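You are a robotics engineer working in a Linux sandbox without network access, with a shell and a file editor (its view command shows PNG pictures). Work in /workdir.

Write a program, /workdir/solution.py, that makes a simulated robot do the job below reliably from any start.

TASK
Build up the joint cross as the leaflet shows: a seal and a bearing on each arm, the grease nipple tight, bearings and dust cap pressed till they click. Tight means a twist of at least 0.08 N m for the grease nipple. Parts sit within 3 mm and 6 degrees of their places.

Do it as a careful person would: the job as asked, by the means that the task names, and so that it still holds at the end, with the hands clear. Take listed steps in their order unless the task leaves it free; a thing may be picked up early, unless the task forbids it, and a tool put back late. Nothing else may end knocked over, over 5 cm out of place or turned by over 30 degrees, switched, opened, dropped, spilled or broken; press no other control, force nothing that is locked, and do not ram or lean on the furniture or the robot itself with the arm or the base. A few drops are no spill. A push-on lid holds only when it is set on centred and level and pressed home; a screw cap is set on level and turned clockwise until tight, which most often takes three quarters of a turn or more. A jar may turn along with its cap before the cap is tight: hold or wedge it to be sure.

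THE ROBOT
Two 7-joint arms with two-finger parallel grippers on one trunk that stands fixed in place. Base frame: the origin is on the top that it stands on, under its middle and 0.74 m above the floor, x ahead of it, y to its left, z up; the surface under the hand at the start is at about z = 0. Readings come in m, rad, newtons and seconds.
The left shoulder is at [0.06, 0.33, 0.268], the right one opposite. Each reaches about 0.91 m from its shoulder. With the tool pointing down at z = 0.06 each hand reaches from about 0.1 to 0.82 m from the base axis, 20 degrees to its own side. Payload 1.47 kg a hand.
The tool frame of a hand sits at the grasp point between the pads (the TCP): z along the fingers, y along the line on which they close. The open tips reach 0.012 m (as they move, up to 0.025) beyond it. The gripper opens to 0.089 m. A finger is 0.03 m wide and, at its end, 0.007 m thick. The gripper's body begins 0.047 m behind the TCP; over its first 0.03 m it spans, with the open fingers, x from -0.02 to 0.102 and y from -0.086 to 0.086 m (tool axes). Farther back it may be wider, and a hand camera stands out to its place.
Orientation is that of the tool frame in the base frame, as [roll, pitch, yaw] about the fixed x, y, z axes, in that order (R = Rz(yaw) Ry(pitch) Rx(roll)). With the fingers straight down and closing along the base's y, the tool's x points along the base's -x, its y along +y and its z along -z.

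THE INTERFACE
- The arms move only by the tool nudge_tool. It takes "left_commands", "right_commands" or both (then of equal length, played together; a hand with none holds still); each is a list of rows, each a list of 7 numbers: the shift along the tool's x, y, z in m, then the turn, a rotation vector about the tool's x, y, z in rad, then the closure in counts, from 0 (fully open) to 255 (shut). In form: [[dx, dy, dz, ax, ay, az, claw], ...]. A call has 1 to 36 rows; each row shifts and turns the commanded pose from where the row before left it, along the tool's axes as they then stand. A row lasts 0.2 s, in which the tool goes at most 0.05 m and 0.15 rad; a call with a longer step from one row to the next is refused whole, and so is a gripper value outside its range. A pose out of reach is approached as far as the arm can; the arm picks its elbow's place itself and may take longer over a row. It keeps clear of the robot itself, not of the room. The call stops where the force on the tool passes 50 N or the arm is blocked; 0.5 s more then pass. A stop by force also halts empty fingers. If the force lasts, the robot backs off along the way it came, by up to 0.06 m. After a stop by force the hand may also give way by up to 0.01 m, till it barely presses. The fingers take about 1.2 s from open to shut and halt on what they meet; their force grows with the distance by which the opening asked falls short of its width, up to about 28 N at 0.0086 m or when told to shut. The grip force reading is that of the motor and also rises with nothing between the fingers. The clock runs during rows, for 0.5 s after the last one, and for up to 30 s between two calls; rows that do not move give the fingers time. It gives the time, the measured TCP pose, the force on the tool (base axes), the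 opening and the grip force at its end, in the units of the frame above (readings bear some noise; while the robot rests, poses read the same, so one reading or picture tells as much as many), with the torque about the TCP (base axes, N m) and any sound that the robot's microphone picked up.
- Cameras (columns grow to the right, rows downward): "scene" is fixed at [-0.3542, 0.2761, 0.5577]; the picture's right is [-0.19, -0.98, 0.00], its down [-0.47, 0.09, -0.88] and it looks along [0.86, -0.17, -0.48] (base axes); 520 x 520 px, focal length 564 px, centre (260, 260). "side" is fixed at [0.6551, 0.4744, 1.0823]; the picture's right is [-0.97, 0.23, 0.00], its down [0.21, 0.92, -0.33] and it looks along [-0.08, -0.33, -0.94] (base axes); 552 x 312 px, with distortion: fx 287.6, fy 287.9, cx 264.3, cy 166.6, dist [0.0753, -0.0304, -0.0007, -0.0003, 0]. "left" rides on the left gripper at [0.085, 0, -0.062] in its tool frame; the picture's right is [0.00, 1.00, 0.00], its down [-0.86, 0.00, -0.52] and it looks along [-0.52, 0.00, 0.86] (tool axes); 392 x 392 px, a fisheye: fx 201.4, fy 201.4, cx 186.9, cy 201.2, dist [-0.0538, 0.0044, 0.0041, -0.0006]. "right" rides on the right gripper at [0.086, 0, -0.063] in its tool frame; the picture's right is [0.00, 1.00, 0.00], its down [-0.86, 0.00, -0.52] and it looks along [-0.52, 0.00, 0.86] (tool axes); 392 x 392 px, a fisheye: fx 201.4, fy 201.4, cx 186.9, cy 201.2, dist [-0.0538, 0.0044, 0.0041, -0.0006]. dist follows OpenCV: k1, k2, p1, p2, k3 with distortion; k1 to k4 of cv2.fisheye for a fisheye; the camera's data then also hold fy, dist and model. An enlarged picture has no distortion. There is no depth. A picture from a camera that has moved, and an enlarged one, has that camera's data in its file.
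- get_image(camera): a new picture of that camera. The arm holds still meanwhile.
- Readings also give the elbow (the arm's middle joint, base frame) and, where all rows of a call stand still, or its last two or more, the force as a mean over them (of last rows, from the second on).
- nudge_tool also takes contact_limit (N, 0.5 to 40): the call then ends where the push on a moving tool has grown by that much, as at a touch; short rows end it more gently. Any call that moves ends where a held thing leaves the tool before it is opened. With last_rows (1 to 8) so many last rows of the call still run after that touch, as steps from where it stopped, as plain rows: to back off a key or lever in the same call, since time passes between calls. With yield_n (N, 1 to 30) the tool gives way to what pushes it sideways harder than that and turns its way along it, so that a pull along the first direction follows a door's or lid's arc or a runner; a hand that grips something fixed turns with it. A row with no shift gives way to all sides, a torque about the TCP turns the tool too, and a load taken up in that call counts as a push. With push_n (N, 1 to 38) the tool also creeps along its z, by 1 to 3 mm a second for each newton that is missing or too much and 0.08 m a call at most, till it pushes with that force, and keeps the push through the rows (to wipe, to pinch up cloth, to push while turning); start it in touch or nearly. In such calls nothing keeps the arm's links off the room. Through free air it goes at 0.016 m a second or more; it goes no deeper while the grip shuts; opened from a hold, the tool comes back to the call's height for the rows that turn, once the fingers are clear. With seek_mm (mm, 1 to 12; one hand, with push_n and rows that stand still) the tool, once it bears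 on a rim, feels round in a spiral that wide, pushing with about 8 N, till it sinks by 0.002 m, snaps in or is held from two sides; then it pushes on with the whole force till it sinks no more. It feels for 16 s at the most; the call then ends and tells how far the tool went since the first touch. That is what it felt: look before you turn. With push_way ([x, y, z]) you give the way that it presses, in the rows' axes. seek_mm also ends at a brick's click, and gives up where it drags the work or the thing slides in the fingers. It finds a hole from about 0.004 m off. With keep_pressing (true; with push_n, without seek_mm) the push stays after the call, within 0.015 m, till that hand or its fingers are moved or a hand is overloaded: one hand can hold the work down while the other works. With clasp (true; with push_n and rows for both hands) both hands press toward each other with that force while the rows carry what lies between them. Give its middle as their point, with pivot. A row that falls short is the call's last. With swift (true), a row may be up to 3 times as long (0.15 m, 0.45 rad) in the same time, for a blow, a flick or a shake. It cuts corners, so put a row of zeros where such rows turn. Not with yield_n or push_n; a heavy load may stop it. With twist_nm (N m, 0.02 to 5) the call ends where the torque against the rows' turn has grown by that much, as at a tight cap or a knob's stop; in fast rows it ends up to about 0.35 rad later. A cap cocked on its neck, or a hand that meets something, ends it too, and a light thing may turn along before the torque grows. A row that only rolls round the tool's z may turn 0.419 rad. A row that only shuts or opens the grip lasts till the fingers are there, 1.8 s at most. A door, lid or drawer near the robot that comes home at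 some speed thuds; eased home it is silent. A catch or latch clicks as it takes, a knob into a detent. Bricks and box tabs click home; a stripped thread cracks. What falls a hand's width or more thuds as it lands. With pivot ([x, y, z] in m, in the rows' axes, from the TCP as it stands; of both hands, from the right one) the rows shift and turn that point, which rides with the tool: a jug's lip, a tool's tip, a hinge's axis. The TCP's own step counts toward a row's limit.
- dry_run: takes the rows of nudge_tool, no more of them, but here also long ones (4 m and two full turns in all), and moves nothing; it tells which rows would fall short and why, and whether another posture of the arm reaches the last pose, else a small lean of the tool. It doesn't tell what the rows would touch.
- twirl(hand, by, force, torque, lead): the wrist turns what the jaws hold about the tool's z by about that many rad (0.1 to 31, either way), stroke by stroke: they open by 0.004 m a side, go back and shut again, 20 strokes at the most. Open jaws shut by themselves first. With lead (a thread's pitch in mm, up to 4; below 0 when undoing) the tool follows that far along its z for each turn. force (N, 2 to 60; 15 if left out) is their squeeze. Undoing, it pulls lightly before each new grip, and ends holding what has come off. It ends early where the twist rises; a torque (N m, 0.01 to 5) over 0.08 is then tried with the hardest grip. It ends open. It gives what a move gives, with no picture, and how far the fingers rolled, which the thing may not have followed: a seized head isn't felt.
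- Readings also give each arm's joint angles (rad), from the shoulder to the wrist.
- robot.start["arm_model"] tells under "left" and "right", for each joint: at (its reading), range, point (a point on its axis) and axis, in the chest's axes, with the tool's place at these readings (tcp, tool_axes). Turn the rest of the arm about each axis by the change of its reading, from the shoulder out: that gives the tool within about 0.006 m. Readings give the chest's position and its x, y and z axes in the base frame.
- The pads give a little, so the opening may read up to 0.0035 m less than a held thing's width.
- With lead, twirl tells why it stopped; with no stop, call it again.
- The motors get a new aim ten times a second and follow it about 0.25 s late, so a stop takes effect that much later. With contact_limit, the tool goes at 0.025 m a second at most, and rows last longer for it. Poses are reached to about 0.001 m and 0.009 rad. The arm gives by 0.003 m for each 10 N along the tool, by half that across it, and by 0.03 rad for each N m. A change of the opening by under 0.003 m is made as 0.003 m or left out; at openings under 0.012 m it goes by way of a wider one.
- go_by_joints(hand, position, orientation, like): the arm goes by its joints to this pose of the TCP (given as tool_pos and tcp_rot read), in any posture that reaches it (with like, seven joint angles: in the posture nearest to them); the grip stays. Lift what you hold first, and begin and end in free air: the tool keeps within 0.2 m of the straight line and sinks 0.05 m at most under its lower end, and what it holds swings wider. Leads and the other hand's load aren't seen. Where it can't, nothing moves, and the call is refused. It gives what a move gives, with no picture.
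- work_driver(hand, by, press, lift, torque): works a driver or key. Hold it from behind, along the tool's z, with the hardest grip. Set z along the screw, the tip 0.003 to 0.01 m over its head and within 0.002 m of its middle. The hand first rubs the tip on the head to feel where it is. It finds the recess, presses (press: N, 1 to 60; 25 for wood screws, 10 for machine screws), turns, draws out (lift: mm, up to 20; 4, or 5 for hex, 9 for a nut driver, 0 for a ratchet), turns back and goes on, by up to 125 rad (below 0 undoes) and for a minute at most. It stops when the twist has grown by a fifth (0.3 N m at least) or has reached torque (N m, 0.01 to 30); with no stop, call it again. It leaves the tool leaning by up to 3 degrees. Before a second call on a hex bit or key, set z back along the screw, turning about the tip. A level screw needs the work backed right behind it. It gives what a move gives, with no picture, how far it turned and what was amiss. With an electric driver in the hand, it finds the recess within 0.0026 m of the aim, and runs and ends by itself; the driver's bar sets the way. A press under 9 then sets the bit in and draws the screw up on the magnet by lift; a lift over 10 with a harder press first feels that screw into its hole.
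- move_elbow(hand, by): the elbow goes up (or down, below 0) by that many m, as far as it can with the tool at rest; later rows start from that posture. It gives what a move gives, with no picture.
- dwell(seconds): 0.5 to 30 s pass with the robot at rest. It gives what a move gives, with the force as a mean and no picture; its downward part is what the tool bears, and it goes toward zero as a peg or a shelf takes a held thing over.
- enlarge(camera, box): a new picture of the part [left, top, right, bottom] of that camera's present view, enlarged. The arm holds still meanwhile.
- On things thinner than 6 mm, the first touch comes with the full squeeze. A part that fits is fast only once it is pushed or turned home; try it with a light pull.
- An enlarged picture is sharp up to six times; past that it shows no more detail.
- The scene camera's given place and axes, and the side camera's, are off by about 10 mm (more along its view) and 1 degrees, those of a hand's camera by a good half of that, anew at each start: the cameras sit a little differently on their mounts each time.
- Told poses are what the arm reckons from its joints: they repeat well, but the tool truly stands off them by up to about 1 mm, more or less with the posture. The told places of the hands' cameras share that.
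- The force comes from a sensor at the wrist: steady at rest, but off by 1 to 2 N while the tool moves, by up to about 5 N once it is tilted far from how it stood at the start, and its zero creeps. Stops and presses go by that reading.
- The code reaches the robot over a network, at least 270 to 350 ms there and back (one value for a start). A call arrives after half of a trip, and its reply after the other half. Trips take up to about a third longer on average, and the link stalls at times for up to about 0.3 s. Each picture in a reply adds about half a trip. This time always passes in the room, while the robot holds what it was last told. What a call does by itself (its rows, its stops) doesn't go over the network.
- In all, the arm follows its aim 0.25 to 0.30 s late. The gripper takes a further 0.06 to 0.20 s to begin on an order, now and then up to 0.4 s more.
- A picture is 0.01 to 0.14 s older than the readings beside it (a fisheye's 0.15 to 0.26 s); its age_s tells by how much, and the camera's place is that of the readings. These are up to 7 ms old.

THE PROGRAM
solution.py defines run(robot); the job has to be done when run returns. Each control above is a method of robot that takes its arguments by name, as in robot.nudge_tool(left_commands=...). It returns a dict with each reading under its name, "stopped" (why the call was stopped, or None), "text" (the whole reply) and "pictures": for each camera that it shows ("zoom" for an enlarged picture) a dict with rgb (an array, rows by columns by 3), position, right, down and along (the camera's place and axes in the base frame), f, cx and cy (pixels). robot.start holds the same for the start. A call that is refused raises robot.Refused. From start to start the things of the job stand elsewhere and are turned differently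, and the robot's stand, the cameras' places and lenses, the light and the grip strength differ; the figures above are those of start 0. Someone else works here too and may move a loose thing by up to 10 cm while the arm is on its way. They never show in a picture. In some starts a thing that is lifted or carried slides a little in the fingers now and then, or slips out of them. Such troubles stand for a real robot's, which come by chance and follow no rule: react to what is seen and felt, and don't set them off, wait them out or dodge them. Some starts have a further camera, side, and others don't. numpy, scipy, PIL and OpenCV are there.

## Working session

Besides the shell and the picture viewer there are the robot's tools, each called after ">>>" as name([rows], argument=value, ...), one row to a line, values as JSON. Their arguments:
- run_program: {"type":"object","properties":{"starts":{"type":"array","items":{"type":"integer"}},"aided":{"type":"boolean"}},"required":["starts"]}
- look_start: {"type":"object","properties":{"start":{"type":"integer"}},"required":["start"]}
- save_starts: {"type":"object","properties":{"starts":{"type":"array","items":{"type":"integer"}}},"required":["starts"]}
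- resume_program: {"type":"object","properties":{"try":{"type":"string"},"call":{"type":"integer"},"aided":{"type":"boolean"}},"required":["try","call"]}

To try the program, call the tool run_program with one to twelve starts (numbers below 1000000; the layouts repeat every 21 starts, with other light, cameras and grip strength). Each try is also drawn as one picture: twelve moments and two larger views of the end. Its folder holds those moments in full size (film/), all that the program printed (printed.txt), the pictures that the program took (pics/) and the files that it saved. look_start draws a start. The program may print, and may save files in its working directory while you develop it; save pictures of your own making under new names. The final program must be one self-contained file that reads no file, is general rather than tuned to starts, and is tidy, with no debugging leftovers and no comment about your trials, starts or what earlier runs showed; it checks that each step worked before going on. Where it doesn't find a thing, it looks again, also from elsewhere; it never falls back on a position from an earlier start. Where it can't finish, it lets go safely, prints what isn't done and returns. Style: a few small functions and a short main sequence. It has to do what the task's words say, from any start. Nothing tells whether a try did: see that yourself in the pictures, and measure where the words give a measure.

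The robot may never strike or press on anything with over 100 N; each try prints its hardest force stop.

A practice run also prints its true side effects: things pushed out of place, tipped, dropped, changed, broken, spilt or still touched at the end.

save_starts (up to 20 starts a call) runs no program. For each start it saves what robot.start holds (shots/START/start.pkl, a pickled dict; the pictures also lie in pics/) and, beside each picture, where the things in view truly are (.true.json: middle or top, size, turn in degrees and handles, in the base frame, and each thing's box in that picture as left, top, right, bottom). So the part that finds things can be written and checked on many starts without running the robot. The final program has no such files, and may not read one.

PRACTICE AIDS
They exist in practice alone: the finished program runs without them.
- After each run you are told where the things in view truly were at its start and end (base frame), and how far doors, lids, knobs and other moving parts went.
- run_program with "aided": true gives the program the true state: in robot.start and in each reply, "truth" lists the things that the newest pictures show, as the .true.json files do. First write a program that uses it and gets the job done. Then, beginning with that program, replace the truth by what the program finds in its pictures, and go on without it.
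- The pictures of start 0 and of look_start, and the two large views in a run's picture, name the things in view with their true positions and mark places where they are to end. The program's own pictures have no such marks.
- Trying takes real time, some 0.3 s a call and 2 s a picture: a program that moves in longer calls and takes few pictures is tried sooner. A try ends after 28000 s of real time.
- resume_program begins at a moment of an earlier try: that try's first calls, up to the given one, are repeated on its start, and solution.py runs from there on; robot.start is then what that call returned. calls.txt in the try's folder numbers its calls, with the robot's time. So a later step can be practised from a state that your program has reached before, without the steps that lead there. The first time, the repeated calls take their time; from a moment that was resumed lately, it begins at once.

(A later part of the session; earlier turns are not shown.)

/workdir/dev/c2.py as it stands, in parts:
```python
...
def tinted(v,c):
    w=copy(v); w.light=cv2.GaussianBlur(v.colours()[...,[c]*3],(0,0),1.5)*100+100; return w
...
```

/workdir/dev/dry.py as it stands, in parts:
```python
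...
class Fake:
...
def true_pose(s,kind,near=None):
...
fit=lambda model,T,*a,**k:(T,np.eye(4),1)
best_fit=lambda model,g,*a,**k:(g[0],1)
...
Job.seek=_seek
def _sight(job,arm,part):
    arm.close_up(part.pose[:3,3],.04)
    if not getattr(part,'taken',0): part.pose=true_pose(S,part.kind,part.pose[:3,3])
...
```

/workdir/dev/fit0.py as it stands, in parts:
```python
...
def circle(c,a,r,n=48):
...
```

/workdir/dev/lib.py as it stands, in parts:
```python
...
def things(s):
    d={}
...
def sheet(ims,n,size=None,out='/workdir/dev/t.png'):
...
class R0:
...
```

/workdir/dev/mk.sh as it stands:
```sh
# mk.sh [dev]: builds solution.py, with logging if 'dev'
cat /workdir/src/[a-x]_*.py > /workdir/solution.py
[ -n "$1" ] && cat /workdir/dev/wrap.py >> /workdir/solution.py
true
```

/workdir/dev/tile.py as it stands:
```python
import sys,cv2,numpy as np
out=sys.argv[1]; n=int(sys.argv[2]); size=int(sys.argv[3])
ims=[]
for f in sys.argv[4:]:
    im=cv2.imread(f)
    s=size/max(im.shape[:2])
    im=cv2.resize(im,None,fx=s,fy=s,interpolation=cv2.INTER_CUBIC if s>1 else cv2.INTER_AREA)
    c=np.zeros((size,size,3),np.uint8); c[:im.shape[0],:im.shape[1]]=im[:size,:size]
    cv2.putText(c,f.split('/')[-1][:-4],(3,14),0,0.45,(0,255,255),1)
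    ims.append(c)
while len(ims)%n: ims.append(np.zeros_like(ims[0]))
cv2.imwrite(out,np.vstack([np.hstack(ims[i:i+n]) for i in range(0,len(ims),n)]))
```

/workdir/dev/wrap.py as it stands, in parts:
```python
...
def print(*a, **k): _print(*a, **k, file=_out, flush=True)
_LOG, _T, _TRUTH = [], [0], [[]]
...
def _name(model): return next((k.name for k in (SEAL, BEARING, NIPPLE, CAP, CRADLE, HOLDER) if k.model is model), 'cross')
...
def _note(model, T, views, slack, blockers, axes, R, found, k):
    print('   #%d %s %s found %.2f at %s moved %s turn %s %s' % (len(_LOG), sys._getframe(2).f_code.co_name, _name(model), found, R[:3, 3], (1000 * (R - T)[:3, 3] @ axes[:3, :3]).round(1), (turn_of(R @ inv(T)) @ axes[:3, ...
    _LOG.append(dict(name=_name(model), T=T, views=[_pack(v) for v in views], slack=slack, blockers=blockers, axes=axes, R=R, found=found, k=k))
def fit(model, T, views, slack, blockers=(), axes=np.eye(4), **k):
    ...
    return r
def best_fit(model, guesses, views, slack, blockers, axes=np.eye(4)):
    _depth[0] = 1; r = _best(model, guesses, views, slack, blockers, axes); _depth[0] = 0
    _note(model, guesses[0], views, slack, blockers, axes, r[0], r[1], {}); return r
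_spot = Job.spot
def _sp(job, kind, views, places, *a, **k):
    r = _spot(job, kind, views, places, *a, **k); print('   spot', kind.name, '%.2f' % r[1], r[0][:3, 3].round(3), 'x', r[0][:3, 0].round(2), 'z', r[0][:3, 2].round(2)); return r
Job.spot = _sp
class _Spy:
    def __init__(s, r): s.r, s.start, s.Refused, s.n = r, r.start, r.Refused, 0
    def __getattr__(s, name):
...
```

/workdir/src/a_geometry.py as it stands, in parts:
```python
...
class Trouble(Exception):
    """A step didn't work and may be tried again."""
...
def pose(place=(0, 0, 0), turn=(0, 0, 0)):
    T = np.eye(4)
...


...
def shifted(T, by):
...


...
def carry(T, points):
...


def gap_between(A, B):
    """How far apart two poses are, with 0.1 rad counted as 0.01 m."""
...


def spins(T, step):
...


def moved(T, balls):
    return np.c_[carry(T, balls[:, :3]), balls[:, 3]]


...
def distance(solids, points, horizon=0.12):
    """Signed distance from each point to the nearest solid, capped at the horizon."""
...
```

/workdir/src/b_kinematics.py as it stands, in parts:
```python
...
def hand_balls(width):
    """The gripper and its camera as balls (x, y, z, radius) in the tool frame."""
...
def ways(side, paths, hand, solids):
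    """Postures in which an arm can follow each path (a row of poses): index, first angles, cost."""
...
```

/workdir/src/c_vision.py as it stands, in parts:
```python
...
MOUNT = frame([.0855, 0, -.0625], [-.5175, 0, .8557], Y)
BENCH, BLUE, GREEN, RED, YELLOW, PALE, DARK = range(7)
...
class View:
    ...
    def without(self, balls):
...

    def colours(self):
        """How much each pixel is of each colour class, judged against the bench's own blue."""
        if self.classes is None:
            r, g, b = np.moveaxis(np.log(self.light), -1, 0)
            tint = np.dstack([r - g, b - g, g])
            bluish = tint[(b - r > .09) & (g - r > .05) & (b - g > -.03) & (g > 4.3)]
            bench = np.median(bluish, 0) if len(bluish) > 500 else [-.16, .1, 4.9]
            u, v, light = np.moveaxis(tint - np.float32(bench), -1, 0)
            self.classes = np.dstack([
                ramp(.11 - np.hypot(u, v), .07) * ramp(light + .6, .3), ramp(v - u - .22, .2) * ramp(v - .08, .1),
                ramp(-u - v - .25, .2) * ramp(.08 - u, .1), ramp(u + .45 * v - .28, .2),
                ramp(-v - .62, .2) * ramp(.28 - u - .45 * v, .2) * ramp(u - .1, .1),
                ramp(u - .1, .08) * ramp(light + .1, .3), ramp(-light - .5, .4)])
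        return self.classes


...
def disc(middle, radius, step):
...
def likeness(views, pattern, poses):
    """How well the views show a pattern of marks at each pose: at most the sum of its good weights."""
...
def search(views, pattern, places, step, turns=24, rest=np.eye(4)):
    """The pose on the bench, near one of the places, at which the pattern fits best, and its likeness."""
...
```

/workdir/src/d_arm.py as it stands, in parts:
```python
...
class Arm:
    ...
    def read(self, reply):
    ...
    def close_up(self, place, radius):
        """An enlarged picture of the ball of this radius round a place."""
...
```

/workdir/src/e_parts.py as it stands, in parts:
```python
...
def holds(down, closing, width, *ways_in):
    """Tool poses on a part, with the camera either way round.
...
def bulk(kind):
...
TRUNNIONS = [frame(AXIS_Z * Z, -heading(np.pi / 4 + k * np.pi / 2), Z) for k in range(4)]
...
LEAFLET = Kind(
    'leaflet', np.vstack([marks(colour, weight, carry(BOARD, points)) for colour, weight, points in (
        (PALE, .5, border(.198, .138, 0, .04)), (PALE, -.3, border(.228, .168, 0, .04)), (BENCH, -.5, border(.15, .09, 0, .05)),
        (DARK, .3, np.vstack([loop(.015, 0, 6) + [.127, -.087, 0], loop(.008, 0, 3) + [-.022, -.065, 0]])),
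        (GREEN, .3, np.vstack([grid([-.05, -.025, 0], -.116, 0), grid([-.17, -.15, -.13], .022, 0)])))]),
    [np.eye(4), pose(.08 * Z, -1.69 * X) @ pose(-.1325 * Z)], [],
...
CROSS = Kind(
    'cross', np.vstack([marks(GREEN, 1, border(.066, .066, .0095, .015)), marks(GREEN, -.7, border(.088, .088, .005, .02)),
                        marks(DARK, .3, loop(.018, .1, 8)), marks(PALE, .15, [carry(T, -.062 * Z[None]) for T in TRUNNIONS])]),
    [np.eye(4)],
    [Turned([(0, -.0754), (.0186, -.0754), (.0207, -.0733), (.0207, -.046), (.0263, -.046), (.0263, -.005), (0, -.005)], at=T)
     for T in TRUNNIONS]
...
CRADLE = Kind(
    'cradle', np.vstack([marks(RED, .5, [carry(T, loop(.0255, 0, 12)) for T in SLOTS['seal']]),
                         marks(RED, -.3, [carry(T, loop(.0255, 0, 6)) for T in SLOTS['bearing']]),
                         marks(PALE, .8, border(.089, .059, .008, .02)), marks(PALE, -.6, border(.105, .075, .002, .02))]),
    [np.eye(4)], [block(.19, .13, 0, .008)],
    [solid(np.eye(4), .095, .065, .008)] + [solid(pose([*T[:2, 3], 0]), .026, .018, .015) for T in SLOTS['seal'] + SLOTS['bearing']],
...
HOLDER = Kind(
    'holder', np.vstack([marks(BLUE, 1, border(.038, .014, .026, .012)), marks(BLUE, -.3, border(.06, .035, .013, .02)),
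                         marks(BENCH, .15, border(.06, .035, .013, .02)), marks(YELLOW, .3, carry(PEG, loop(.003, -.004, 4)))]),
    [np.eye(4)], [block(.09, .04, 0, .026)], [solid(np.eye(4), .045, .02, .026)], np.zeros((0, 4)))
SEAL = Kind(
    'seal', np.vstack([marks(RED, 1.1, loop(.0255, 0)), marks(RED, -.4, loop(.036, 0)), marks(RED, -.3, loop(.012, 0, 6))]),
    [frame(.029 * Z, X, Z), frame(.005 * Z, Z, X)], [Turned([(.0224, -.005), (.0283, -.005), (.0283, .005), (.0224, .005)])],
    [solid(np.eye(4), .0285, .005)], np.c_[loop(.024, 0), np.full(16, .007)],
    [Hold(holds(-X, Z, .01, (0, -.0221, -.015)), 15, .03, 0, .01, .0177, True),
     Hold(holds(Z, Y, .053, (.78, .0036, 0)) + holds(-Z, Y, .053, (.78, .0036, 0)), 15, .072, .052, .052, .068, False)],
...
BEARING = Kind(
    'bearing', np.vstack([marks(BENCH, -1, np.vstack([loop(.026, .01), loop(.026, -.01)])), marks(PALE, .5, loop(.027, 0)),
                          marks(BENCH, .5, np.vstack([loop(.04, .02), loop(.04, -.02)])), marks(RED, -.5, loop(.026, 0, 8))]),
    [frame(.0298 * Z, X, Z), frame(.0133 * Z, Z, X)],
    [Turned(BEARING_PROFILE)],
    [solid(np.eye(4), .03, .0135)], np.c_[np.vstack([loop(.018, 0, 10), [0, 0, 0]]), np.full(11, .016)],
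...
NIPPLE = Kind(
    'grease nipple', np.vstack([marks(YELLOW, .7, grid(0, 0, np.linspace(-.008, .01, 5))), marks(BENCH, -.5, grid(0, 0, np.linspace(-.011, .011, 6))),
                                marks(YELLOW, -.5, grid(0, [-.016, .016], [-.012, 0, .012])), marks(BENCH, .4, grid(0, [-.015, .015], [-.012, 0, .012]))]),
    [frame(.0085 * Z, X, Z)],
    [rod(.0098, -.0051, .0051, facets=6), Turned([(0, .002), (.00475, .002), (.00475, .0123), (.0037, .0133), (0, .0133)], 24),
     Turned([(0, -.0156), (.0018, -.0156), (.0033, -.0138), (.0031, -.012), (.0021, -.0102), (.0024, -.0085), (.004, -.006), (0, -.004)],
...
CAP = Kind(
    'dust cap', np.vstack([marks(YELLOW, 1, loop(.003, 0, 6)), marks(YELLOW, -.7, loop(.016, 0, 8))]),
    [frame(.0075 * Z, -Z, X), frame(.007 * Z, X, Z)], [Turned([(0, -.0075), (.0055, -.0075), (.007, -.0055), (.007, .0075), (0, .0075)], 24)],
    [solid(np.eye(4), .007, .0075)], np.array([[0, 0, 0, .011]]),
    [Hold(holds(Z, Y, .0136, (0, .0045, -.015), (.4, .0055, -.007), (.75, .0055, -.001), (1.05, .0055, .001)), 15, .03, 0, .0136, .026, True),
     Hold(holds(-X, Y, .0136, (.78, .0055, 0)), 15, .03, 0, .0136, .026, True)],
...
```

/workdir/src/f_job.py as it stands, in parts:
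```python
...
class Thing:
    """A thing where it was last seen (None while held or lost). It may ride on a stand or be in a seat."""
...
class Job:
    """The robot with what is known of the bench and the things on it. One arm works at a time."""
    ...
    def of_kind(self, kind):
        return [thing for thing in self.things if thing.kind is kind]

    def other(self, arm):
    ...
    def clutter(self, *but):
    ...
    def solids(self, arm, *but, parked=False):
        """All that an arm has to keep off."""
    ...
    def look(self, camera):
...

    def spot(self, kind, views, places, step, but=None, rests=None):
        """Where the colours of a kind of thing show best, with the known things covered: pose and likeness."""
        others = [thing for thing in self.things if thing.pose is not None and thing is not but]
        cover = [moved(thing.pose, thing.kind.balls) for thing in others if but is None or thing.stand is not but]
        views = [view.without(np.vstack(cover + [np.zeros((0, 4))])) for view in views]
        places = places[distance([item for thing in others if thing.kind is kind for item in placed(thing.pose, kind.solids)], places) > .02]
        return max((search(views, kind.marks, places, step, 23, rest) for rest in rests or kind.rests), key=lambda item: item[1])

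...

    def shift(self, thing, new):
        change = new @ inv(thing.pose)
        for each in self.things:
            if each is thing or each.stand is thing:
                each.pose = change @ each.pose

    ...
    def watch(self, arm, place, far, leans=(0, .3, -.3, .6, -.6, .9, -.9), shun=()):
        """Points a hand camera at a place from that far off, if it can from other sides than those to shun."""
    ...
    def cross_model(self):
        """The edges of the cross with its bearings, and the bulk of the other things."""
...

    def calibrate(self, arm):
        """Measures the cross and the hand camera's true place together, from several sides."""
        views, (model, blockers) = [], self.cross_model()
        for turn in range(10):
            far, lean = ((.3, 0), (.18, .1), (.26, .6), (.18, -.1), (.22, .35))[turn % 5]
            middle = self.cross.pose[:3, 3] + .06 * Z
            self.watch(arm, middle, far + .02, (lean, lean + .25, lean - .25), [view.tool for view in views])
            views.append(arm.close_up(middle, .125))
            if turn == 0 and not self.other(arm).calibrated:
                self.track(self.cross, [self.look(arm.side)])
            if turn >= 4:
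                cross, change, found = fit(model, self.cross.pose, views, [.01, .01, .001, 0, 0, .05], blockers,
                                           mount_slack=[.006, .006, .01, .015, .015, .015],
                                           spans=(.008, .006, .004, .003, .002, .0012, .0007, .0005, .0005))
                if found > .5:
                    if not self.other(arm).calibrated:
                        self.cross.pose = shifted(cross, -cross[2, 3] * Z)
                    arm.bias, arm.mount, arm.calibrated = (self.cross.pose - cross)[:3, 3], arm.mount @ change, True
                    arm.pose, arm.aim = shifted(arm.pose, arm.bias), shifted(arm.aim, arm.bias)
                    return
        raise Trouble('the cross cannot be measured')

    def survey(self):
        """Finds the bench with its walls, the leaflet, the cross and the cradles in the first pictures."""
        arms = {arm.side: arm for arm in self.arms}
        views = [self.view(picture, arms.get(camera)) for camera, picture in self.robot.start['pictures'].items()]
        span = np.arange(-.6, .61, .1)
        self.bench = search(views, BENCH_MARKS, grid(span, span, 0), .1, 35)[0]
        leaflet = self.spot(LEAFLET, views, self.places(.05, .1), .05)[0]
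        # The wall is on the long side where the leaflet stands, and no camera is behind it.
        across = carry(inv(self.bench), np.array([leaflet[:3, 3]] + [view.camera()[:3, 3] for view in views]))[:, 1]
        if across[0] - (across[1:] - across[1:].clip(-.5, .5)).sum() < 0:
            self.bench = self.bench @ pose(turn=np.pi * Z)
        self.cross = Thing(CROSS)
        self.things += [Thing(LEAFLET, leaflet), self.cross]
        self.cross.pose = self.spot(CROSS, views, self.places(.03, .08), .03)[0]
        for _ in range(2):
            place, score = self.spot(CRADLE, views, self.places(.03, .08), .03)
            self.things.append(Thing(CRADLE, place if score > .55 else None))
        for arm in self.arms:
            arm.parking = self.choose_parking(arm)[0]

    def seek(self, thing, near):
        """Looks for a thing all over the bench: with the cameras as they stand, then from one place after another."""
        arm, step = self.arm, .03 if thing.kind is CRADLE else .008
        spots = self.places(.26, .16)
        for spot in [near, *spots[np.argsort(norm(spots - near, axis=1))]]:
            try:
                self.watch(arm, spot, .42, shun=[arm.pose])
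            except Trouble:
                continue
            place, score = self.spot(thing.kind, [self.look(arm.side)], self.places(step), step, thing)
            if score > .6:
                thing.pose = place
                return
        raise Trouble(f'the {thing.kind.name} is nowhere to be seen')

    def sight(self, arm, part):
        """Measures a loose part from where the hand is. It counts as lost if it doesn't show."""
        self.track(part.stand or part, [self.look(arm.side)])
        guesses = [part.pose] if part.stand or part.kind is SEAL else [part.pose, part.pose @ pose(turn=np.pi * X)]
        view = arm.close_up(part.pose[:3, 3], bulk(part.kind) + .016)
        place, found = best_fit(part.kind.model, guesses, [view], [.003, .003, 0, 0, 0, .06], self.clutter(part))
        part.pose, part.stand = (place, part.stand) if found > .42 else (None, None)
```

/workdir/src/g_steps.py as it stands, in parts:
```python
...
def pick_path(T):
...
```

View /workdir/dev/t.png

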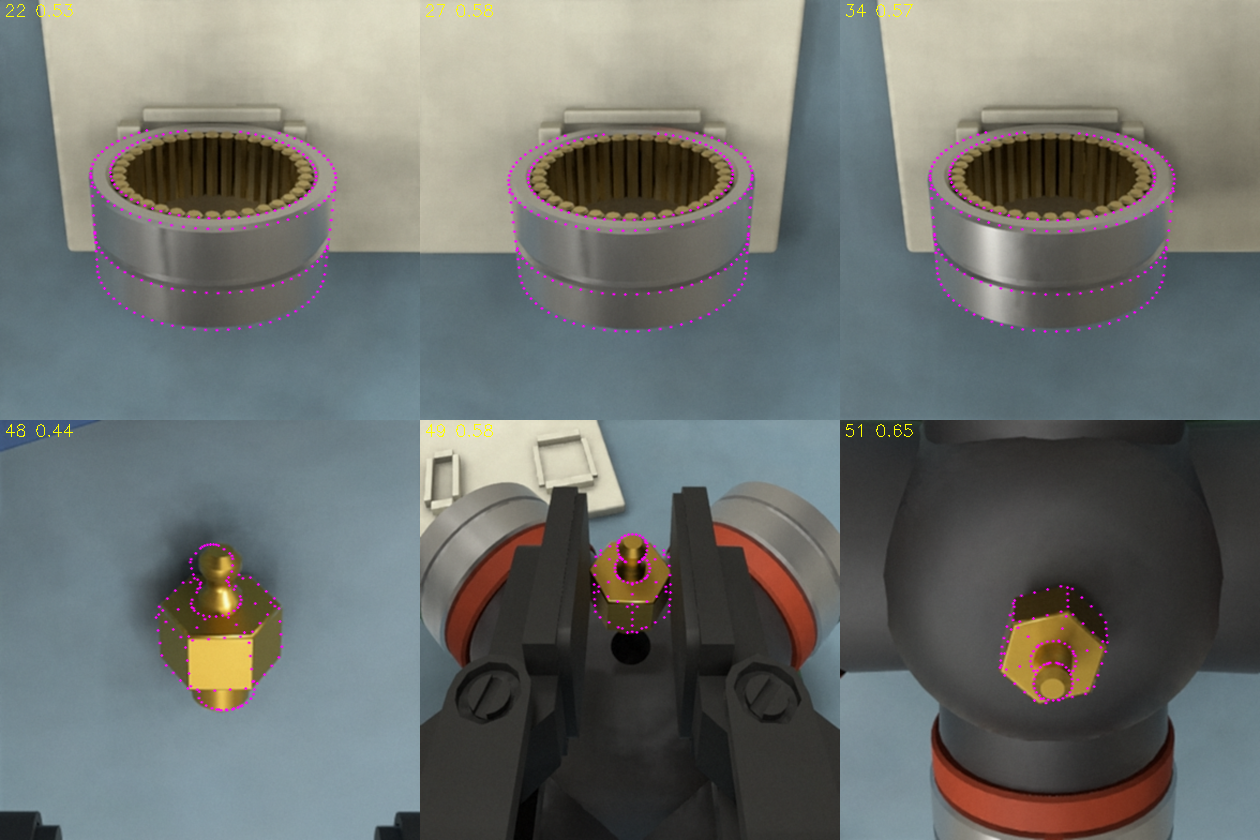

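```bash
cd /workdir; export OMP_NUM_THREADS=1; cat > dev/ed.py <<'E'
def sub(f,a,b):
    f='/workdir/'+{'A':'src/a_geometry.py','K':'src/b_kinematics.py','V':'src/c_vision.py','D':'src/d_arm.py','P':'src/e_parts.py','J':'src/f_job.py','G':'src/g_steps.py','W':'dev/wrap.py','Y':'dev/dry.py'}[f]
    s=open(f).read(); assert s.count(a)==1,(f,a,s.count(a)); open(f,'w').write(s.replace(a,b))
def between(f,a,b,new):
    g='/workdir/'+{'A':'src/a_geometry.py','K':'src/b_kinematics.py','V':'src/c_vision.py','D':'src/d_arm.py','P':'src/e_parts.py','J':'src/f_job.py','G':'src/g_steps.py','W':'dev/wrap.py','Y':'dev/dry.py'}[f]
    s=open(g).read(); assert s.count(a)==1,(f,a,s.count(a)); i=s.index(a); j=s.index(b,i+len(a)) if b else len(s); open(g,'w').write(s[:i]+new+s[j:])
E
python3 - <<'E'
exec(open('/workdir/dev/ed.py').read())
sub('V','''    def colours(self):''','''    def tinted(self, colour):
        """This view with no other edges than those of one colour."""
        view = copy(self)
        view.light = 100 + 100 * cv2.GaussianBlur(self.colours()[..., [colour] * 3], (0, 0), 1.5)
        return view

    def colours(self):''')
between('V','def best_fit(',None,'''def best_fit(model, guesses, views, slack, blockers, axes=np.eye(4)):
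    """The best fit from several guesses, tried from further off if none is good: pose and share found."""
    random, fits = np.random.default_rng(0), []
    for scatter in (0, .7, .7, 1, 1, 1.5, 1.5, 2, 2, 3):
        fits += [fit(model, T, views, slack, blockers, axes, start=scatter * random.normal(size=6))[::2] for T in guesses]
        if max(found for _, found in fits) > .78:
            break
    return max(fits, key=lambda item: item[1])
''')
between('J','    def spot(','    def shift(','''    def singling_out(self, thing, views):
        """The views with the other known things covered."""
        cover = [moved(each.pose, each.kind.balls) for each in self.things if each.pose is not None and thing not in (each, each.stand)]
        return [view.without(np.vstack(cover + [np.zeros((0, 4))])) for view in views]

    def spot(self, thing, views, places, step, rests=None):
        """Where the colours of a thing show best: pose and likeness."""
        kind, views = thing.kind, self.singling_out(thing, views)
        places = places[distance(self.clutter(thing, *(each for each in self.things if each.kind is not kind)), places) > .02]
        return max((search(views, kind.marks, places, step, 23, rest) for rest in rests or kind.rests), key=lambda item: item[1])

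    def track(self, thing, views):
        """Follows a thing, with all that rides on it, as far as it may have been moved. Tells whether it shows."""
        old, kind = thing.pose, thing.kind
        new, score = self.spot(thing, views, disc(old[:3, 3], .125, .012 if len(kind.marks) > 60 else .007), .01,
                               [shifted(old, old[:3, 3] * [-1, -1, 0])])
        if score < .45:
            return False
        if score > likeness(self.singling_out(thing, views), kind.marks, old) + .2:
            self.shift(thing, min(headings(new, 180), key=lambda T: gap_between(T, old)) if kind is not HOLDER else new)
        if kind is CRADLE or kind is HOLDER:
            self.shift(thing, fit(kind.model, thing.pose, views, [.004, .004, 0, 0, 0, .06], self.clutter(thing),
                                  spans=(.008, .006, .004, .003, .002, .0015))[0])
        return True

''')
sub('A','''def moved(T, balls):''','''def headings(T, step):
    """The pose turned on the spot, about the vertical."""
    return [S @ pose(-T[:3, 3]) @ T for S in spins(pose(T[:3, 3]), step)]


def moved(T, balls):''')
between('J','    def calibrate(','    def survey(','''    def calibrate(self, arm):
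        """Measures the cross and the hand camera's true place together, from several sides."""
        views, (model, blockers), first = [], self.cross_model(), not self.other(arm).calibrated
        if first:
            self.watch(arm, self.cross.pose[:3, 3], .38)
            if not self.track(self.cross, [self.look(arm.side)]):
                self.seek(self.cross, self.cross.pose[:3, 3])
        for far, lean in ((.32, 0), (.2, .1), (.28, .6), (.2, -.1), (.24, .35)) * 2:
            cross, arm.mount = self.cross.pose, MOUNT
            self.watch(arm, cross[:3, 3] + .06 * Z, far, (lean, lean + .25, lean - .25), [view.tool for view in views])
            views.append(arm.close_up(cross[:3, 3] + .06 * Z, .125))
            if len(views) < 5:
                continue
            for seen, spans in (([view.tinted(GREEN) for view in views], (.025, .02, .015, .01, .007, .005)),
                                (views, (.005, .004, .003, .002, .0012, .0007, .0005, .0005))):
                cross, change, found = fit(model, cross, seen, [.01, .01, .001, 0, 0, .05], blockers,
                                           mount_slack=[.006, .006, .01, .015, .015, .015], spans=spans)
                arm.mount = arm.mount @ change
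            if found > .55:
                if first:
                    self.cross.pose = shifted(cross, -cross[2, 3] * Z)
                arm.bias, arm.calibrated = (self.cross.pose - cross)[:3, 3], True
                arm.pose, arm.aim = shifted(arm.pose, arm.bias), shifted(arm.aim, arm.bias)
                return
        raise Trouble('the cross cannot be measured')

''')
sub('J','''        leaflet = self.spot(LEAFLET, views, self.places(.05, .1), .05)[0]
''','''        leaflet, self.cross = Thing(LEAFLET), Thing(CROSS)
        self.things += [leaflet, self.cross, Thing(CRADLE), Thing(CRADLE)]
        leaflet.pose = self.spot(leaflet, views, self.places(.05, .1), .05)[0]
''')
sub('J','np.array([leaflet[:3, 3]] +','np.array([leaflet.pose[:3, 3]] +')
between('J','''        self.cross = Thing(CROSS)
        self.things += [Thing(LEAFLET, leaflet)''','        for arm in self.arms:\n            arm.parking','''        self.cross.pose = self.spot(self.cross, views, self.places(.03, .08), .03)[0]
        for cradle in self.of_kind(CRADLE):
            place, score = self.spot(cradle, views, self.places(.03, .08), .03)
            cradle.pose = place if score > .55 else None
''')
sub('J',"step = self.arm, .03 if thing.kind is CRADLE else .008","step = self.arm, .03 if thing.kind is CRADLE or thing.kind is CROSS else .008")
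sub('J',"self.spot(thing.kind, [self.look(arm.side)], self.places(step), step, thing)","self.spot(thing, [self.look(arm.side)], self.places(step), step)")
between('J','    def sight(',None,'''    def sight(self, arm, part):
        """Measures a loose part, and the stands near it, from where the hand is. It counts as lost if it doesn't show."""
        wide, guesses = [self.look(arm.side)], [part.pose]
        for stand in self.of_kind(CRADLE) + self.of_kind(HOLDER):
            if norm((stand.pose - part.pose)[:3, 3]) < .13:
                self.track(stand, wide)
        if not part.stand:
            self.track(part, wide)
        guesses = [part.pose] if part.stand else guesses + headings(part.pose, 30)
        view = arm.close_up(part.pose[:3, 3], bulk(part.kind) + .016)
        place, found = best_fit(part.kind.model, guesses, [view], [.003, .003, 0, 0, 0, .06 if part.stand else .2], self.clutter(part))
        part.pose, part.stand = (place, part.stand) if found > .42 else (None, None)
''')
sub('J',"Kind = " if 0 else "        return [thing for thing in self.things if thing.kind is kind]","        return [thing for thing in self.things if thing.kind is kind]")
sub('W','''def _sp(job, kind, views, places, *a, **k):
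    r = _spot(job, kind, views, places, *a, **k); print('   spot', kind.name,''','''def _sp(job, kind, views, places, *a, **k):
    r = _spot(job, kind, views, places, *a, **k); print('   spot', kind.kind.name,''')
sub('W',"    _LOG.append(dict(name","    if _name(model) == 'cross' and views[0].light.min() >= 100: return\n    _LOG.append(dict(name")
E
cat > dev/sv.py <<'E'
# survey check on saved starts, with and without side camera
exec(open('/workdir/dev/lib.py').read())
for S in map(int,sys.argv[1:]):
  out=[]
  for side in (1,0):
    R=R0(S)
    if not side: R.start['pictures'].pop('side',None)
    job=Job(R); job.survey(); th=things(S)
    def err(t,nm):
        c=[np.array(u['centre'][:2]) for u in th if u['name']==nm]
        return 'None' if t.pose is None else '?' if not c else '%d'%(1000*min(norm(u-t.pose[:2,3]) for u in c))
    out.append('leaf %s cr %s cross %s bench %s %s'%(err(job.things[0],'leaflet'),[err(t,'bearing cradle') for t in job.of_kind(CRADLE)],job.cross.pose[:2,3].round(2),job.bench[:2,3].round(2),job.bench[:2,0].round(2)))
  print(S,' | '.join(out),flush=True)
E
python3 dev/sv.py 0 1 2 3 4 5 6 7 8 9 > dev/o1 2>&1 & python3 dev/sv.py 10 11 12 13 14 15 16 17 18 19 > dev/o2 2>&1; wait; cat dev/o1 dev/o2 | sed "s/'//g; s/0\././g"
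```

```text
0 leaf 5 cr [1, 349] cross [.37 .05] bench [ .62 -.04] [-1. -.] | leaf 6 cr [0, 349] cross [.37 .05] bench [ .62 -.04] [-1. -.]
1 leaf 133 cr [335, 6] cross [.27 .05] bench [ .53 -.03] [-1. -.] | leaf 133 cr [5, 334] cross [.27 .05] bench [ .54 -.04] [-1. -.]
2 leaf 4 cr [4, 278] cross [.27 .05] bench [ .52 -.03] [-1.  .] | leaf 3 cr [5, 278] cross [.26 .04] bench [ .51 -.04] [-1.    .03]
3 leaf 7 cr [4, 2] cross [.16 .08] bench [.4  .22] [-.71 -.71] | leaf 8 cr [3, 1] cross [.16 .08] bench [.4  .22] [-.71 -.7 ]
4 leaf 4 cr [7, 8] cross [ .63 -.04] bench [.38 .03] [1.   .03] | leaf 3 cr [8, 6] cross [ .64 -.04] bench [.39 .02] [1.   .02]
5 leaf 7 cr [4, 313] cross [.37 .06] bench [ .63 -.04] [-1.  .] | leaf 7 cr [4, 313] cross [.37 .06] bench [ .63 -.02] [-1.   -.01]
6 leaf 6 cr [4, 4] cross [ .41 -.27] bench [ .3  -.03] [ .7  -.71] | leaf 5 cr [4, 2] cross [ .41 -.27] bench [ .3  -.03] [ .7  -.72]
7 leaf 5 cr [0, 4] cross [ .63 -.04] bench [.39 .02] [1. .] | leaf 7 cr [4, 0] cross [ .63 -.04] bench [.41 .02] [ 1.   -.01]
8 leaf 9 cr [5, 3] cross [ .68 -.05] bench [.42 .03] [ 1. -.] | leaf 8 cr [5, 2] cross [ .68 -.05] bench [.42 .03] [ 1. -.]
9 leaf 18 cr [9, 273] cross [.37 .04] bench [ .64 -.03] [-1.   -.01] | leaf 18 cr [11, 274] cross [.37 .04] bench [ .56 -.03] [-1. -.]
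10 leaf 9 cr [4, 3] cross [ .67 -.05] bench [.39 .03] [1.   .02] | leaf 15 cr [7, 8] cross [ .67 -.05] bench [.38 .03] [1.   .02]
11 leaf 4 cr [3, 4] cross [ .68 -.1 ] bench [ .41 -.03] [1. .] | leaf 2 cr [3, 7] cross [ .68 -.1 ] bench [ .44 -.02] [1.   .02]
12 leaf 11 cr [12, 4] cross [ .26 -.33] bench [ .32 -.07] [ .01 -1.  ] | leaf 11 cr [6, None] cross [ .26 -.33] bench [ .31 -.07] [ .01 -1.  ]
13 leaf 3 cr [1, 3] cross [ .68 -.1 ] bench [ .42 -.02] [ 1.   -.02] | leaf 6 cr [0, 2] cross [ .68 -.09] bench [ .42 -.01] [1. .]
14 leaf 11 cr [12, 3] cross [ .25 -.32] bench [ .33 -.06] [-. -1.] | leaf 11 cr [9, 3] cross [ .25 -.32] bench [ .32 -.06] [-. -1.]
15 leaf 6 cr [?, None] cross [.37 .03] bench [ .62 -.04] [-1.    .01] | leaf 7 cr [?, ?] cross [.37 .05] bench [ .62 -.04] [-1.    .01]
16 leaf 0 cr [7, 8] cross [ .26 -.43] bench [ .32 -.17] [-. -1.] | leaf 0 cr [7, 60] cross [ .26 -.43] bench [ .31 -.17] [ .02 -1.  ]
17 leaf 9 cr [1, 242] cross [.38 .06] bench [ .63 -.02] [-1. -.] | leaf 9 cr [1, 235] cross [.38 .05] bench [ .54 -.02] [-1.    .01]
18 leaf 8 cr [15, 228] cross [.37 .04] bench [ .61 -.03] [-1.    .01] | leaf 2 cr [18, 225] cross [.37 .04] bench [ .57 -.03] [-1.    .01]
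19 leaf 3 cr [247, 3] cross [ .26 -.32] bench [ .33 -.07] [-.01 -1.  ] | leaf 2 cr [248, 0] cross [ .26 -.32] bench [ .32 -.07] [ . -1.]
```

```bash
cd /workdir; export OMP_NUM_THREADS=1; sed -i 's/^def _sight(job,arm,part):/View.tinted=lambda s,c:s\ndef _sight(job,arm,part):/' dev/dry.py; sh dev/mk.sh dev; (python3 dev/dry.py 0 1 2 3 4 5 6 7 8 9 > dev/o1 2>&1 & python3 dev/dry.py 10 11 12 13 14 15 16 17 18 19 > dev/o2 2>&1; wait); cat dev/o1 dev/o2 | uniq -c | cut -c5-260
```

```text
  1 0 t12 calls 182 low 0.043 Ls0/0>0 Ls0/0>0 Ls0/15>0 Ls0/30>0 Lb0/0>0 Lb0/15>0 Lb0/15>15 Lb0/37>22 Lg2/5>5 Lg0/5>84 Ld0/0>0
  2 no hand can get at the seal
  4 the seal could not be taken up
  1 Stopped: the seal could not be taken up
  1 Not done: 1 x seal
  1 Not done: 4 x bearing
  1 Not done: 1 x grease nipple
  1 Not done: 1 x dust cap
  1 1 t25 calls 440 low 0.031 Ls0/15>0 Ls0/30>15 Ls1/45>45 Ls0/14>0 Ls1/45>45 Ls1/45>45 Ls1/45>45 Ls1/45>45 Ls1/45>45 Ls1/45>45 Ls1/45>45 Ls1/45>45 Ls1/45>45 Ls1/45>45 Ls1/45>45 Ls1/45>45 Ls1/45>45 Ls1/45>45 Ls1/45>45 Ls1/45>45 Ls1/45>45 Ls1/45>45 Ls1/47>4
  1 2 t16 calls 177 low 0.021 Rs0/0>0 Rs0/0>0 Rs0/30>0 Rs0/45 OUT>14 Rb0/0>0 Rb0/0>0 Rb0/14>0 Rb0/30>15 Rg2/34>34 Rg0/5>84 Rd0/0>0
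  6 the left arm finds no way
  1 Stopped: the left arm finds no way
  1 Not done: 1 x grease nipple
  1 Not done: 1 x dust cap
  1 3 t64 calls 191 low 0.043 Rs0/0>0 Rs0/14>0 Rs0/30>0 Ls0/0>0 Lb0/0>0 Lb0/0>0 Lb0/0>14 Lb0/47>47 Lb0/22>27
  1 4 t19 calls 189 low 0.040 Rs0/0>0 Rs0/0>0 Rs0/15>0 Rs0/30>29 Rb0/0>0 Rb0/0>0 Rb0/0>0 Rb0/15>30 Rg2/34>34 Rg0/5>84 Rd0/22>22
  1 5 t11 calls 188 low 0.043 Ls0/0>0 Ls0/0>0 Ls0/15>0 Ls0/45>0 Lb0/0>0 Lb0/0>0 Lb0/15>0 Lb1/30>0 Lb0/0>0 Lg0/5>84 Ld0/0>0
  1 6 t12 calls 174 low 0.043 Rs0/0>0 Rs0/0>0 Rs0/0>0 Rs0/0>14 Rb0/0>0 Rb0/0>0 Rb0/0>0 Rb0/15>0 Rg0/5>84 Rd0/0>0
  5 no hand can get at the grease nipple
  1 Stopped: no hand can get at the grease nipple
  1 Not done: 1 x grease nipple
  1 Not done: 1 x dust cap
  1 7 t16 calls 154 low 0.038 Rs0/0>0 Rs0/0>0 Rs0/0>0 Rs0/30>29 Rb0/0>0 Rb0/0>0 Rb0/0>0 Rb0/30>29
  1 8 t17 calls 206 low 0.032 Rs0/0>0 Rs0/0>0 Rs0/0>14 Ls0/15>14 Lb0/0>0 Lb0/0>15 Lb0/15>14 Rb0/0>15 Rg2/14>14 Rg0/5>84 Rd0/22>22
  1 9 t13 calls 199 low 0.038 Ls0/0>0 Ls0/0>0 Ls0/15>0 Ls0/45>0 Lb0/0>0 Lb0/0>0 Lb0/27>27 Lb1/59>0 Lb0/0>0 Lg2/14>14 Lg0/5>84 Ld0/22>22
  1 10 t19 calls 214 low 0.018 Rs0/0>0 Rs0/0>0 Rs0/0>14 Ls0/0>14 Lb0/0>0 Lb0/0>15 Lb0/27>27 Lb0/37>27 Lg1/0>0 Lg0/5>84 Rd0/60>60
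  1 11 t15 calls 167 low 0.042 Rs0/0>0 Rs0/0>0 Rs0/0>15 Rs0/15>29 Rb0/45>45 Rb0/0>0 Rb0/0>0 Rb0/0>14 Rg0/5>84 Rd0/42>42
  1 12 t13 calls 184 low 0.043 Rs0/15>0 Rs0/0>0 Rs0/15>15 Rs0/30>14 Rb0/0>0 Rb0/0>0 Rb0/0>29 Rb0/0>30 Rg0/5>84 Rd0/0>0
  1 13 t13 calls 186 low 0.038 Rs0/0>0 Rs0/0>0 Rs0/0>14 Rs0/0>44 Rb0/0>0 Rb0/0>0 Rb0/0>15 Rb0/22>22 Rg1/20>20 Rg0/5>84 Rd0/22>22
  1 14 t14 calls 182 low 0.039 Rs0/15>0 Rs0/0 OUT OUT OUT OUT>0 Rs0/0>14 Rs0/0>15 Rb0/27>27 Rb0/0>0 Rb0/0>29 Rb0/0>30 Rg0/5>84 Rd0/0>0
  1 Traceback (most recent call last):
  1   File "/workdir/dev/dry.py", line 71, in <module>
  1     try: run(F)
  1          ~~~^^^
  1   File "/workdir/src/g_steps.py", line 322, in run
  1     take_stock(job)
  1     ~~~~~~~~~~^^^^^
  1   File "/workdir/src/g_steps.py", line 291, in take_stock
  1     job.seek(cradle, middle)
  1     ~~~~~~~~^^^^^^^^^^^^^^^^
  1   File "/workdir/dev/dry.py", line 48, in _seek
  1     def _seek(job,thing,near): job.watch(job.arm,near,.42,shun=[job.arm.pose]); thing.pose=true_pose(S,thing.kind)
  1                                                                                            ~~~~~~~~~^^^^^^^^^^^^^^
  1   File "/workdir/dev/dry.py", line 37, in true_pose
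  1     t=c[0] if near is None else min(c,key=lambda t:norm(t['centre']-near)); a=np.radians(t['yaw'])
  1       ~^^^
  1 IndexError: list index out of range
  1 15 t6 calls 17 low 0.043 
  1 16 t13 calls 191 low 0.043 Rs0/15>0 Rs0/0>0 Rs0/0>0 Rs0/0>30 Rb0/0>0 Rb0/0>14 Rb0/0>0 Rb0/0>30 Rg2/14>14 Rg0/5>84 Rd0/0>0
  1 17 t14 calls 182 low 0.043 Ls0/0>0 Ls0/0>0 Ls0/15>0 Ls0/30>0 Lb0/0>0 Lb0/0>0 Lb0/15>0 Lb1/45>0 Lb0/0>15 Lg0/5>84 Ld0/22>22
  1 18 t16 calls 202 low 0.043 Ls0/0>0 Ls0/0>0 Ls0/15>0 Ls0/30>0 Lb0/0>0 Lb0/14>0 Lb0/15>14 Lb1/30>0 Lb0/0>0 Lg2/14>14 Lg0/5>84 Ld0/0>0
  1 19 t12 calls 182 low 0.037 Rs0/15>0 Rs0/0>0 Rs0/0>14 Rs0/14>29 Rb0/22>22 Rb0/0>0 Rb0/0>30 Rb0/0>30 Rg0/5>84 Rd0/22>22
```

```bash
cd /workdir; export OMP_NUM_THREADS=1; cat > dev/top.py <<'E'
# top view maps of layouts
exec(open('/workdir/dev/lib.py').read())
ims=[]
for S in map(int,sys.argv[1:]):
    job=Job(R0(S)); job.survey(); im=np.full((420,420,3),255,'u1')
    px=lambda p:(int(210-p[1]*330),int(370-p[0]*330))
    def poly(T,a,b,c,t=1): cv2.polylines(im,[np.array([px(p) for p in carry(T,np.array([[a,b,0],[-a,b,0],[-a,-b,0],[a,-b,0]]))])],True,c,t)
    poly(job.bench,.7,.42,(200,150,100)); poly(job.bench@pose([0,.44,0]),.7,.002,(0,0,0),2); poly(job.cross.pose,.075,.075,(0,160,0))
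    for T in TRUNNIONS: poly(job.cross.pose@pose([0,0,0],np.arctan2(T[1,2],T[0,2])*Z)@pose([.042,0,0]),.042,.03,(90,90,90))
    for c in job.of_kind(CRADLE):
        if c.pose is not None: poly(c.pose,.095,.065,(0,150,200))
    for t in things(S):
        T=pose(t['centre'],np.radians(t['yaw'])*Z); n=t['name']
        if 'leaflet' in n: poly(T,.21,.1,(120,120,120))
        if 'grease' in n: cv2.arrowedLine(im,px(T[:3,3]+.015*T[:3,1]),px(T[:3,3]-.03*T[:3,1]),(255,0,255),2,tipLength=.3); print(S,'nipple',t['centre'],t['yaw'],'in cross',carry(inv(job.cross.pose),T[None,:3,3])[0])
        if 'cap' in n: poly(T@pose([0,.024,0]),.02,.045,(255,0,0))
    for y,r in ((0,.05),(.33,.06),(-.33,.06)): cv2.circle(im,px([.06*(y!=0),y]),int(r*330),(0,0,0),1)
    cv2.putText(im,str(S),(5,20),0,.7,(0,0,0),2); ims.append(im)
sheet(ims,3)
E
python3 dev/top.py 7 3 1 14 2 10
```

```text
7 nipple [0.748, -0.063, 0.009] 159.0 in cross [-0.1154  0.0213  0.009 ]
3 nipple [0.055, 0.104, 0.009] 133.0 in cross [-0.0574  0.0959  0.009 ]
1 nipple [0.18, 0.023, 0.009] 39.0 in cross [ 0.0218 -0.095   0.009 ]
14 nipple [0.261, -0.604, 0.009] 121.0 in cross [-0.2843 -0.0115  0.009 ]
2 nipple [0.159, 0.067, 0.009] -41.0 in cross [-0.1085  0.018   0.009 ]
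10 nipple [0.605, 0.056, 0.009] 32.0 in cross [-0.0679  0.1077  0.009 ]
```

View /workdir/dev/t.png

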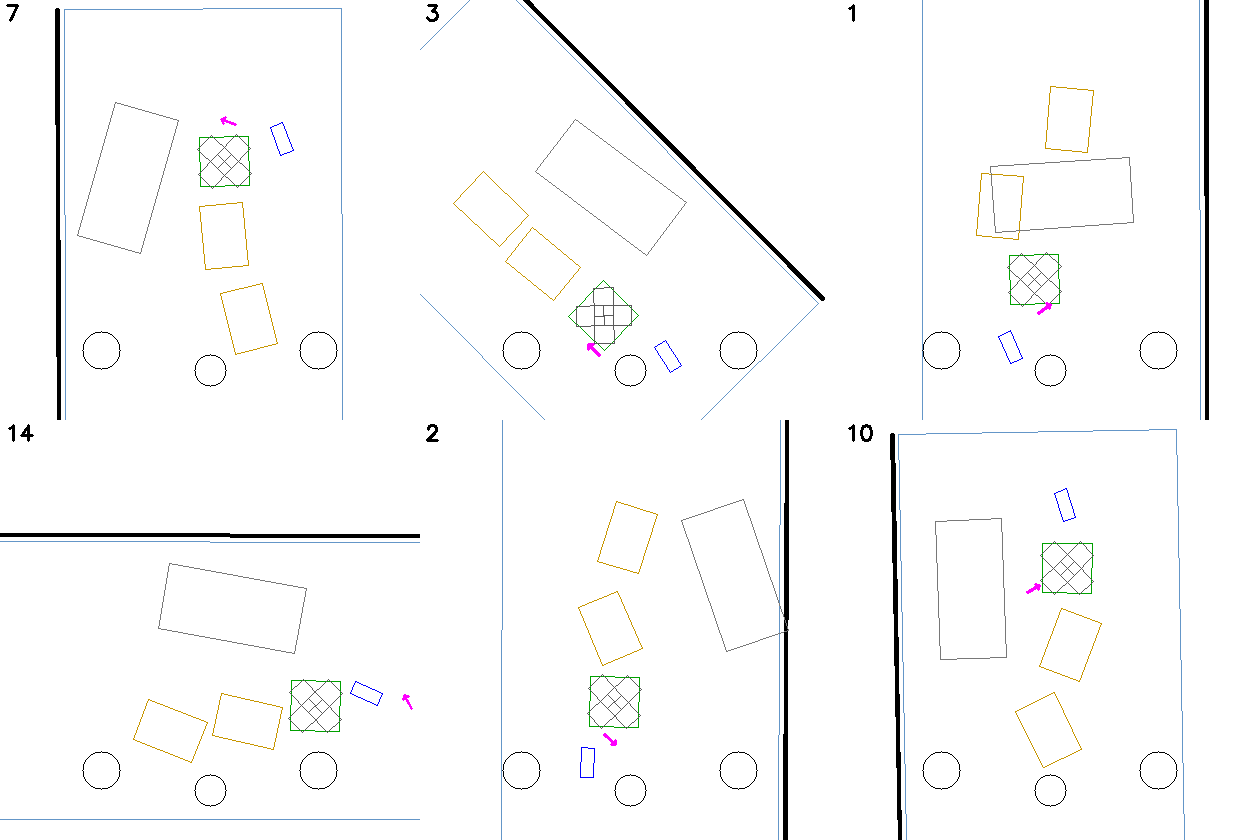

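```bash
cd /workdir; export OMP_NUM_THREADS=1; cat > dev/n1.py <<'E'
exec(open('/workdir/dev/dry.py').read().split("if __name__")[0])
for S in map(int,sys.argv[1:]):
    F=Fake(S); job=Job(F); job.survey()
    job.things.append(Thing(HOLDER,true_pose(S,HOLDER))); job.things.append(Thing(CAP,true_pose(S,CAP)))
    P=true_pose(S,NIPPLE)
    for built in (0,1):
        if built: job.things+=[Thing(k,job.cross.pose@s) for k in (SEAL,BEARING) for s in k.joint.seats]
        res=[]
        for name,closing,w,op in (('hex',Y,.0197,.03),('end',Z,.0293,.04)):
            C=[]
            for lean in np.arange(-.9,.91,.1):
                for yaw in ((0,.3,-.3) if name=='hex' else (0,)):
                  for rock in (0,.09,-.09):
                    for aside in ((-.015+.018*abs(lean),) if abs(lean)>.15 else (-.005,-.015,-.025) if name=='end' else (-.015,)):
                        for T in holds(-X,closing,w,(lean,.006,aside*(1 if lean>=0 else -1))):
                            C.append(((round(lean,1),yaw,rock,round(aside,3)),P@pose(turn=yaw*X+rock*np.cross(X,closing))@T))
            for arm in job.arms:
                i,q,c=ways(arm.side,[pick_path(T) for _,T in C],hand_balls(op),job.solids(arm,parked=True))
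                if len(i):
                    o=np.argsort(c); u=list(dict.fromkeys(i[o]))
                    res.append('%s %s n%d '%(name,arm.side[0],len(u))+' '.join('%s:%.1f'%(tuple(map(float,C[k][0])),c[i==k].min()) for k in u[:3]))
        print(S,'built' if built else 'bare',*res,sep='\n    ',flush=True)
E
python3 dev/n1.py 7 3 > dev/o1 2>&1 & python3 dev/n1.py 1 2 > dev/o2 2>&1; wait; cat dev/o1 dev/o2 | sed 's/0\././g; s/, /,/g'
```

```text
7
    bare
    hex r n6 (.2,-.3,.0,-.011):.7 (.2,-.3,.0,-.011):.7 (.2,-.3,.09,-.011):.9
    end r n3 (-.1,.0,-.09,-.005):.7 (-.1,.0,.0,-.015):.8 (-.2,.0,.09,-.011):1.1
7
    built
3
    bare
    end r n10 (-.0,.0,.0,-.025):.6 (-.1,.0,.0,-.015):.7 (-.1,.0,.0,-.025):.8
    end l n14 (-.4,.0,.0,-.008):.8 (-.5,.0,-.09,-.006):.9 (-.3,.0,.0,-.01):1.0
3
    built
    end r n3 (-.1,.0,.0,-.025):1.1 (-.1,.0,-.09,-.025):1.3 (-.1,.0,.09,-.025):2.2
    end l n4 (-.8,.0,-.09,-.001):1.6 (-.7,.0,-.09,-.002):2.0 (-.9,.0,-.09,.001):2.1
1
    bare
    hex r n11 (.6,.3,.0,-.004):.6 (.4,.3,.09,-.008):.7 (.7,.3,.0,-.002):.9
    hex l n9 (.4,.3,.09,-.008):.8 (.5,.3,.09,-.006):.9 (.6,.3,.0,-.004):1.0
    end r n9 (.1,.0,-.09,-.025):1.0 (.1,.0,.0,-.025):1.1 (.5,.0,-.09,-.006):1.3
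    end l n9 (.5,.0,-.09,-.006):.7 (.1,.0,.0,-.025):1.0 (.1,.0,-.09,-.025):1.0
1
    built
    hex r n1 (.8,.3,-.09,-.001):2.6
2
    bare
    hex r n19 (-.5,.0,.0,-.006):.7 (-.4,.0,.09,-.008):.7 (-.1,.3,.09,-.015):.9
    hex l n21 (-.5,.0,.0,-.006):.5 (-.4,.0,.09,-.008):.6 (-.2,.3,.09,-.011):.9
    end r n20 (.1,.0,.0,-.025):.1 (.2,.0,.0,-.011):.4 (.4,.0,.0,-.008):.4
    end l n15 (.1,.0,.0,-.025):.2 (-.0,.0,.0,-.005):.4 (.1,.0,.09,-.025):.5
2
    built
    end r n8 (.1,.0,.0,-.025):.6 (.5,.0,.09,-.006):.7 (.5,.0,.0,-.006):.9
    end l n4 (.1,.0,.0,-.025):.7 (.1,.0,.09,-.025):.9 (.5,.0,.09,-.006):1.7
```

```bash
cd /workdir; python3 dev/tile.py dev/t.png 2 620 shots/1/pics/000_scene.png shots/1/pics/000_side.png shots/1/pics/000_left.png shots/1/pics/000_right.png; python3 -c "
exec(open('dev/lib.py').read())
for t in things(1): print(t['name'],t['centre'],t['size'],t['yaw'],t['tilt'],t['foot_top_z'])"
```

```text
red seal [0.555, 0.19, 0.037] [0.058, 0.058, 0.01] 174.0 90 [0.008, 0.066]
red seal [0.456, 0.201, 0.037] [0.058, 0.058, 0.01] 174.0 90 [0.008, 0.066]
red seal [0.806, -0.019, 0.037] [0.058, 0.058, 0.01] 175.0 90 [0.008, 0.066]
red seal [0.706, -0.01, 0.037] [0.058, 0.058, 0.01] 175.0 90 [0.008, 0.066]
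needle bearing [0.547, 0.116, 0.038] [0.06, 0.059, 0.027] 174.0 90 [0.008, 0.068]
needle bearing [0.448, 0.127, 0.038] [0.06, 0.059, 0.027] 174.0 90 [0.008, 0.067]
needle bearing [0.799, -0.094, 0.038] [0.06, 0.059, 0.027] 175.0 90 [0.008, 0.067]
needle bearing [0.7, -0.085, 0.038] [0.06, 0.059, 0.027] 175.0 90 [0.008, 0.067]
grease nipple [0.18, 0.023, 0.009] [0.02, 0.017, 0.029] 39.0 90 [-0.004, 0.021]
yellow dust cap [0.047, 0.11, 0.034] [0.014, 0.014, 0.015] -67.0 0 [0.026, 0.041]
leaflet [0.531, -0.037, 0.08] [0.42, 0.193, 0.265] -86.0 97 [-0.032, 0.192]
bearing cradle [0.501, 0.156, 0.008] [0.19, 0.13, 0.015] 174.0 0 [0.0, 0.015]
```

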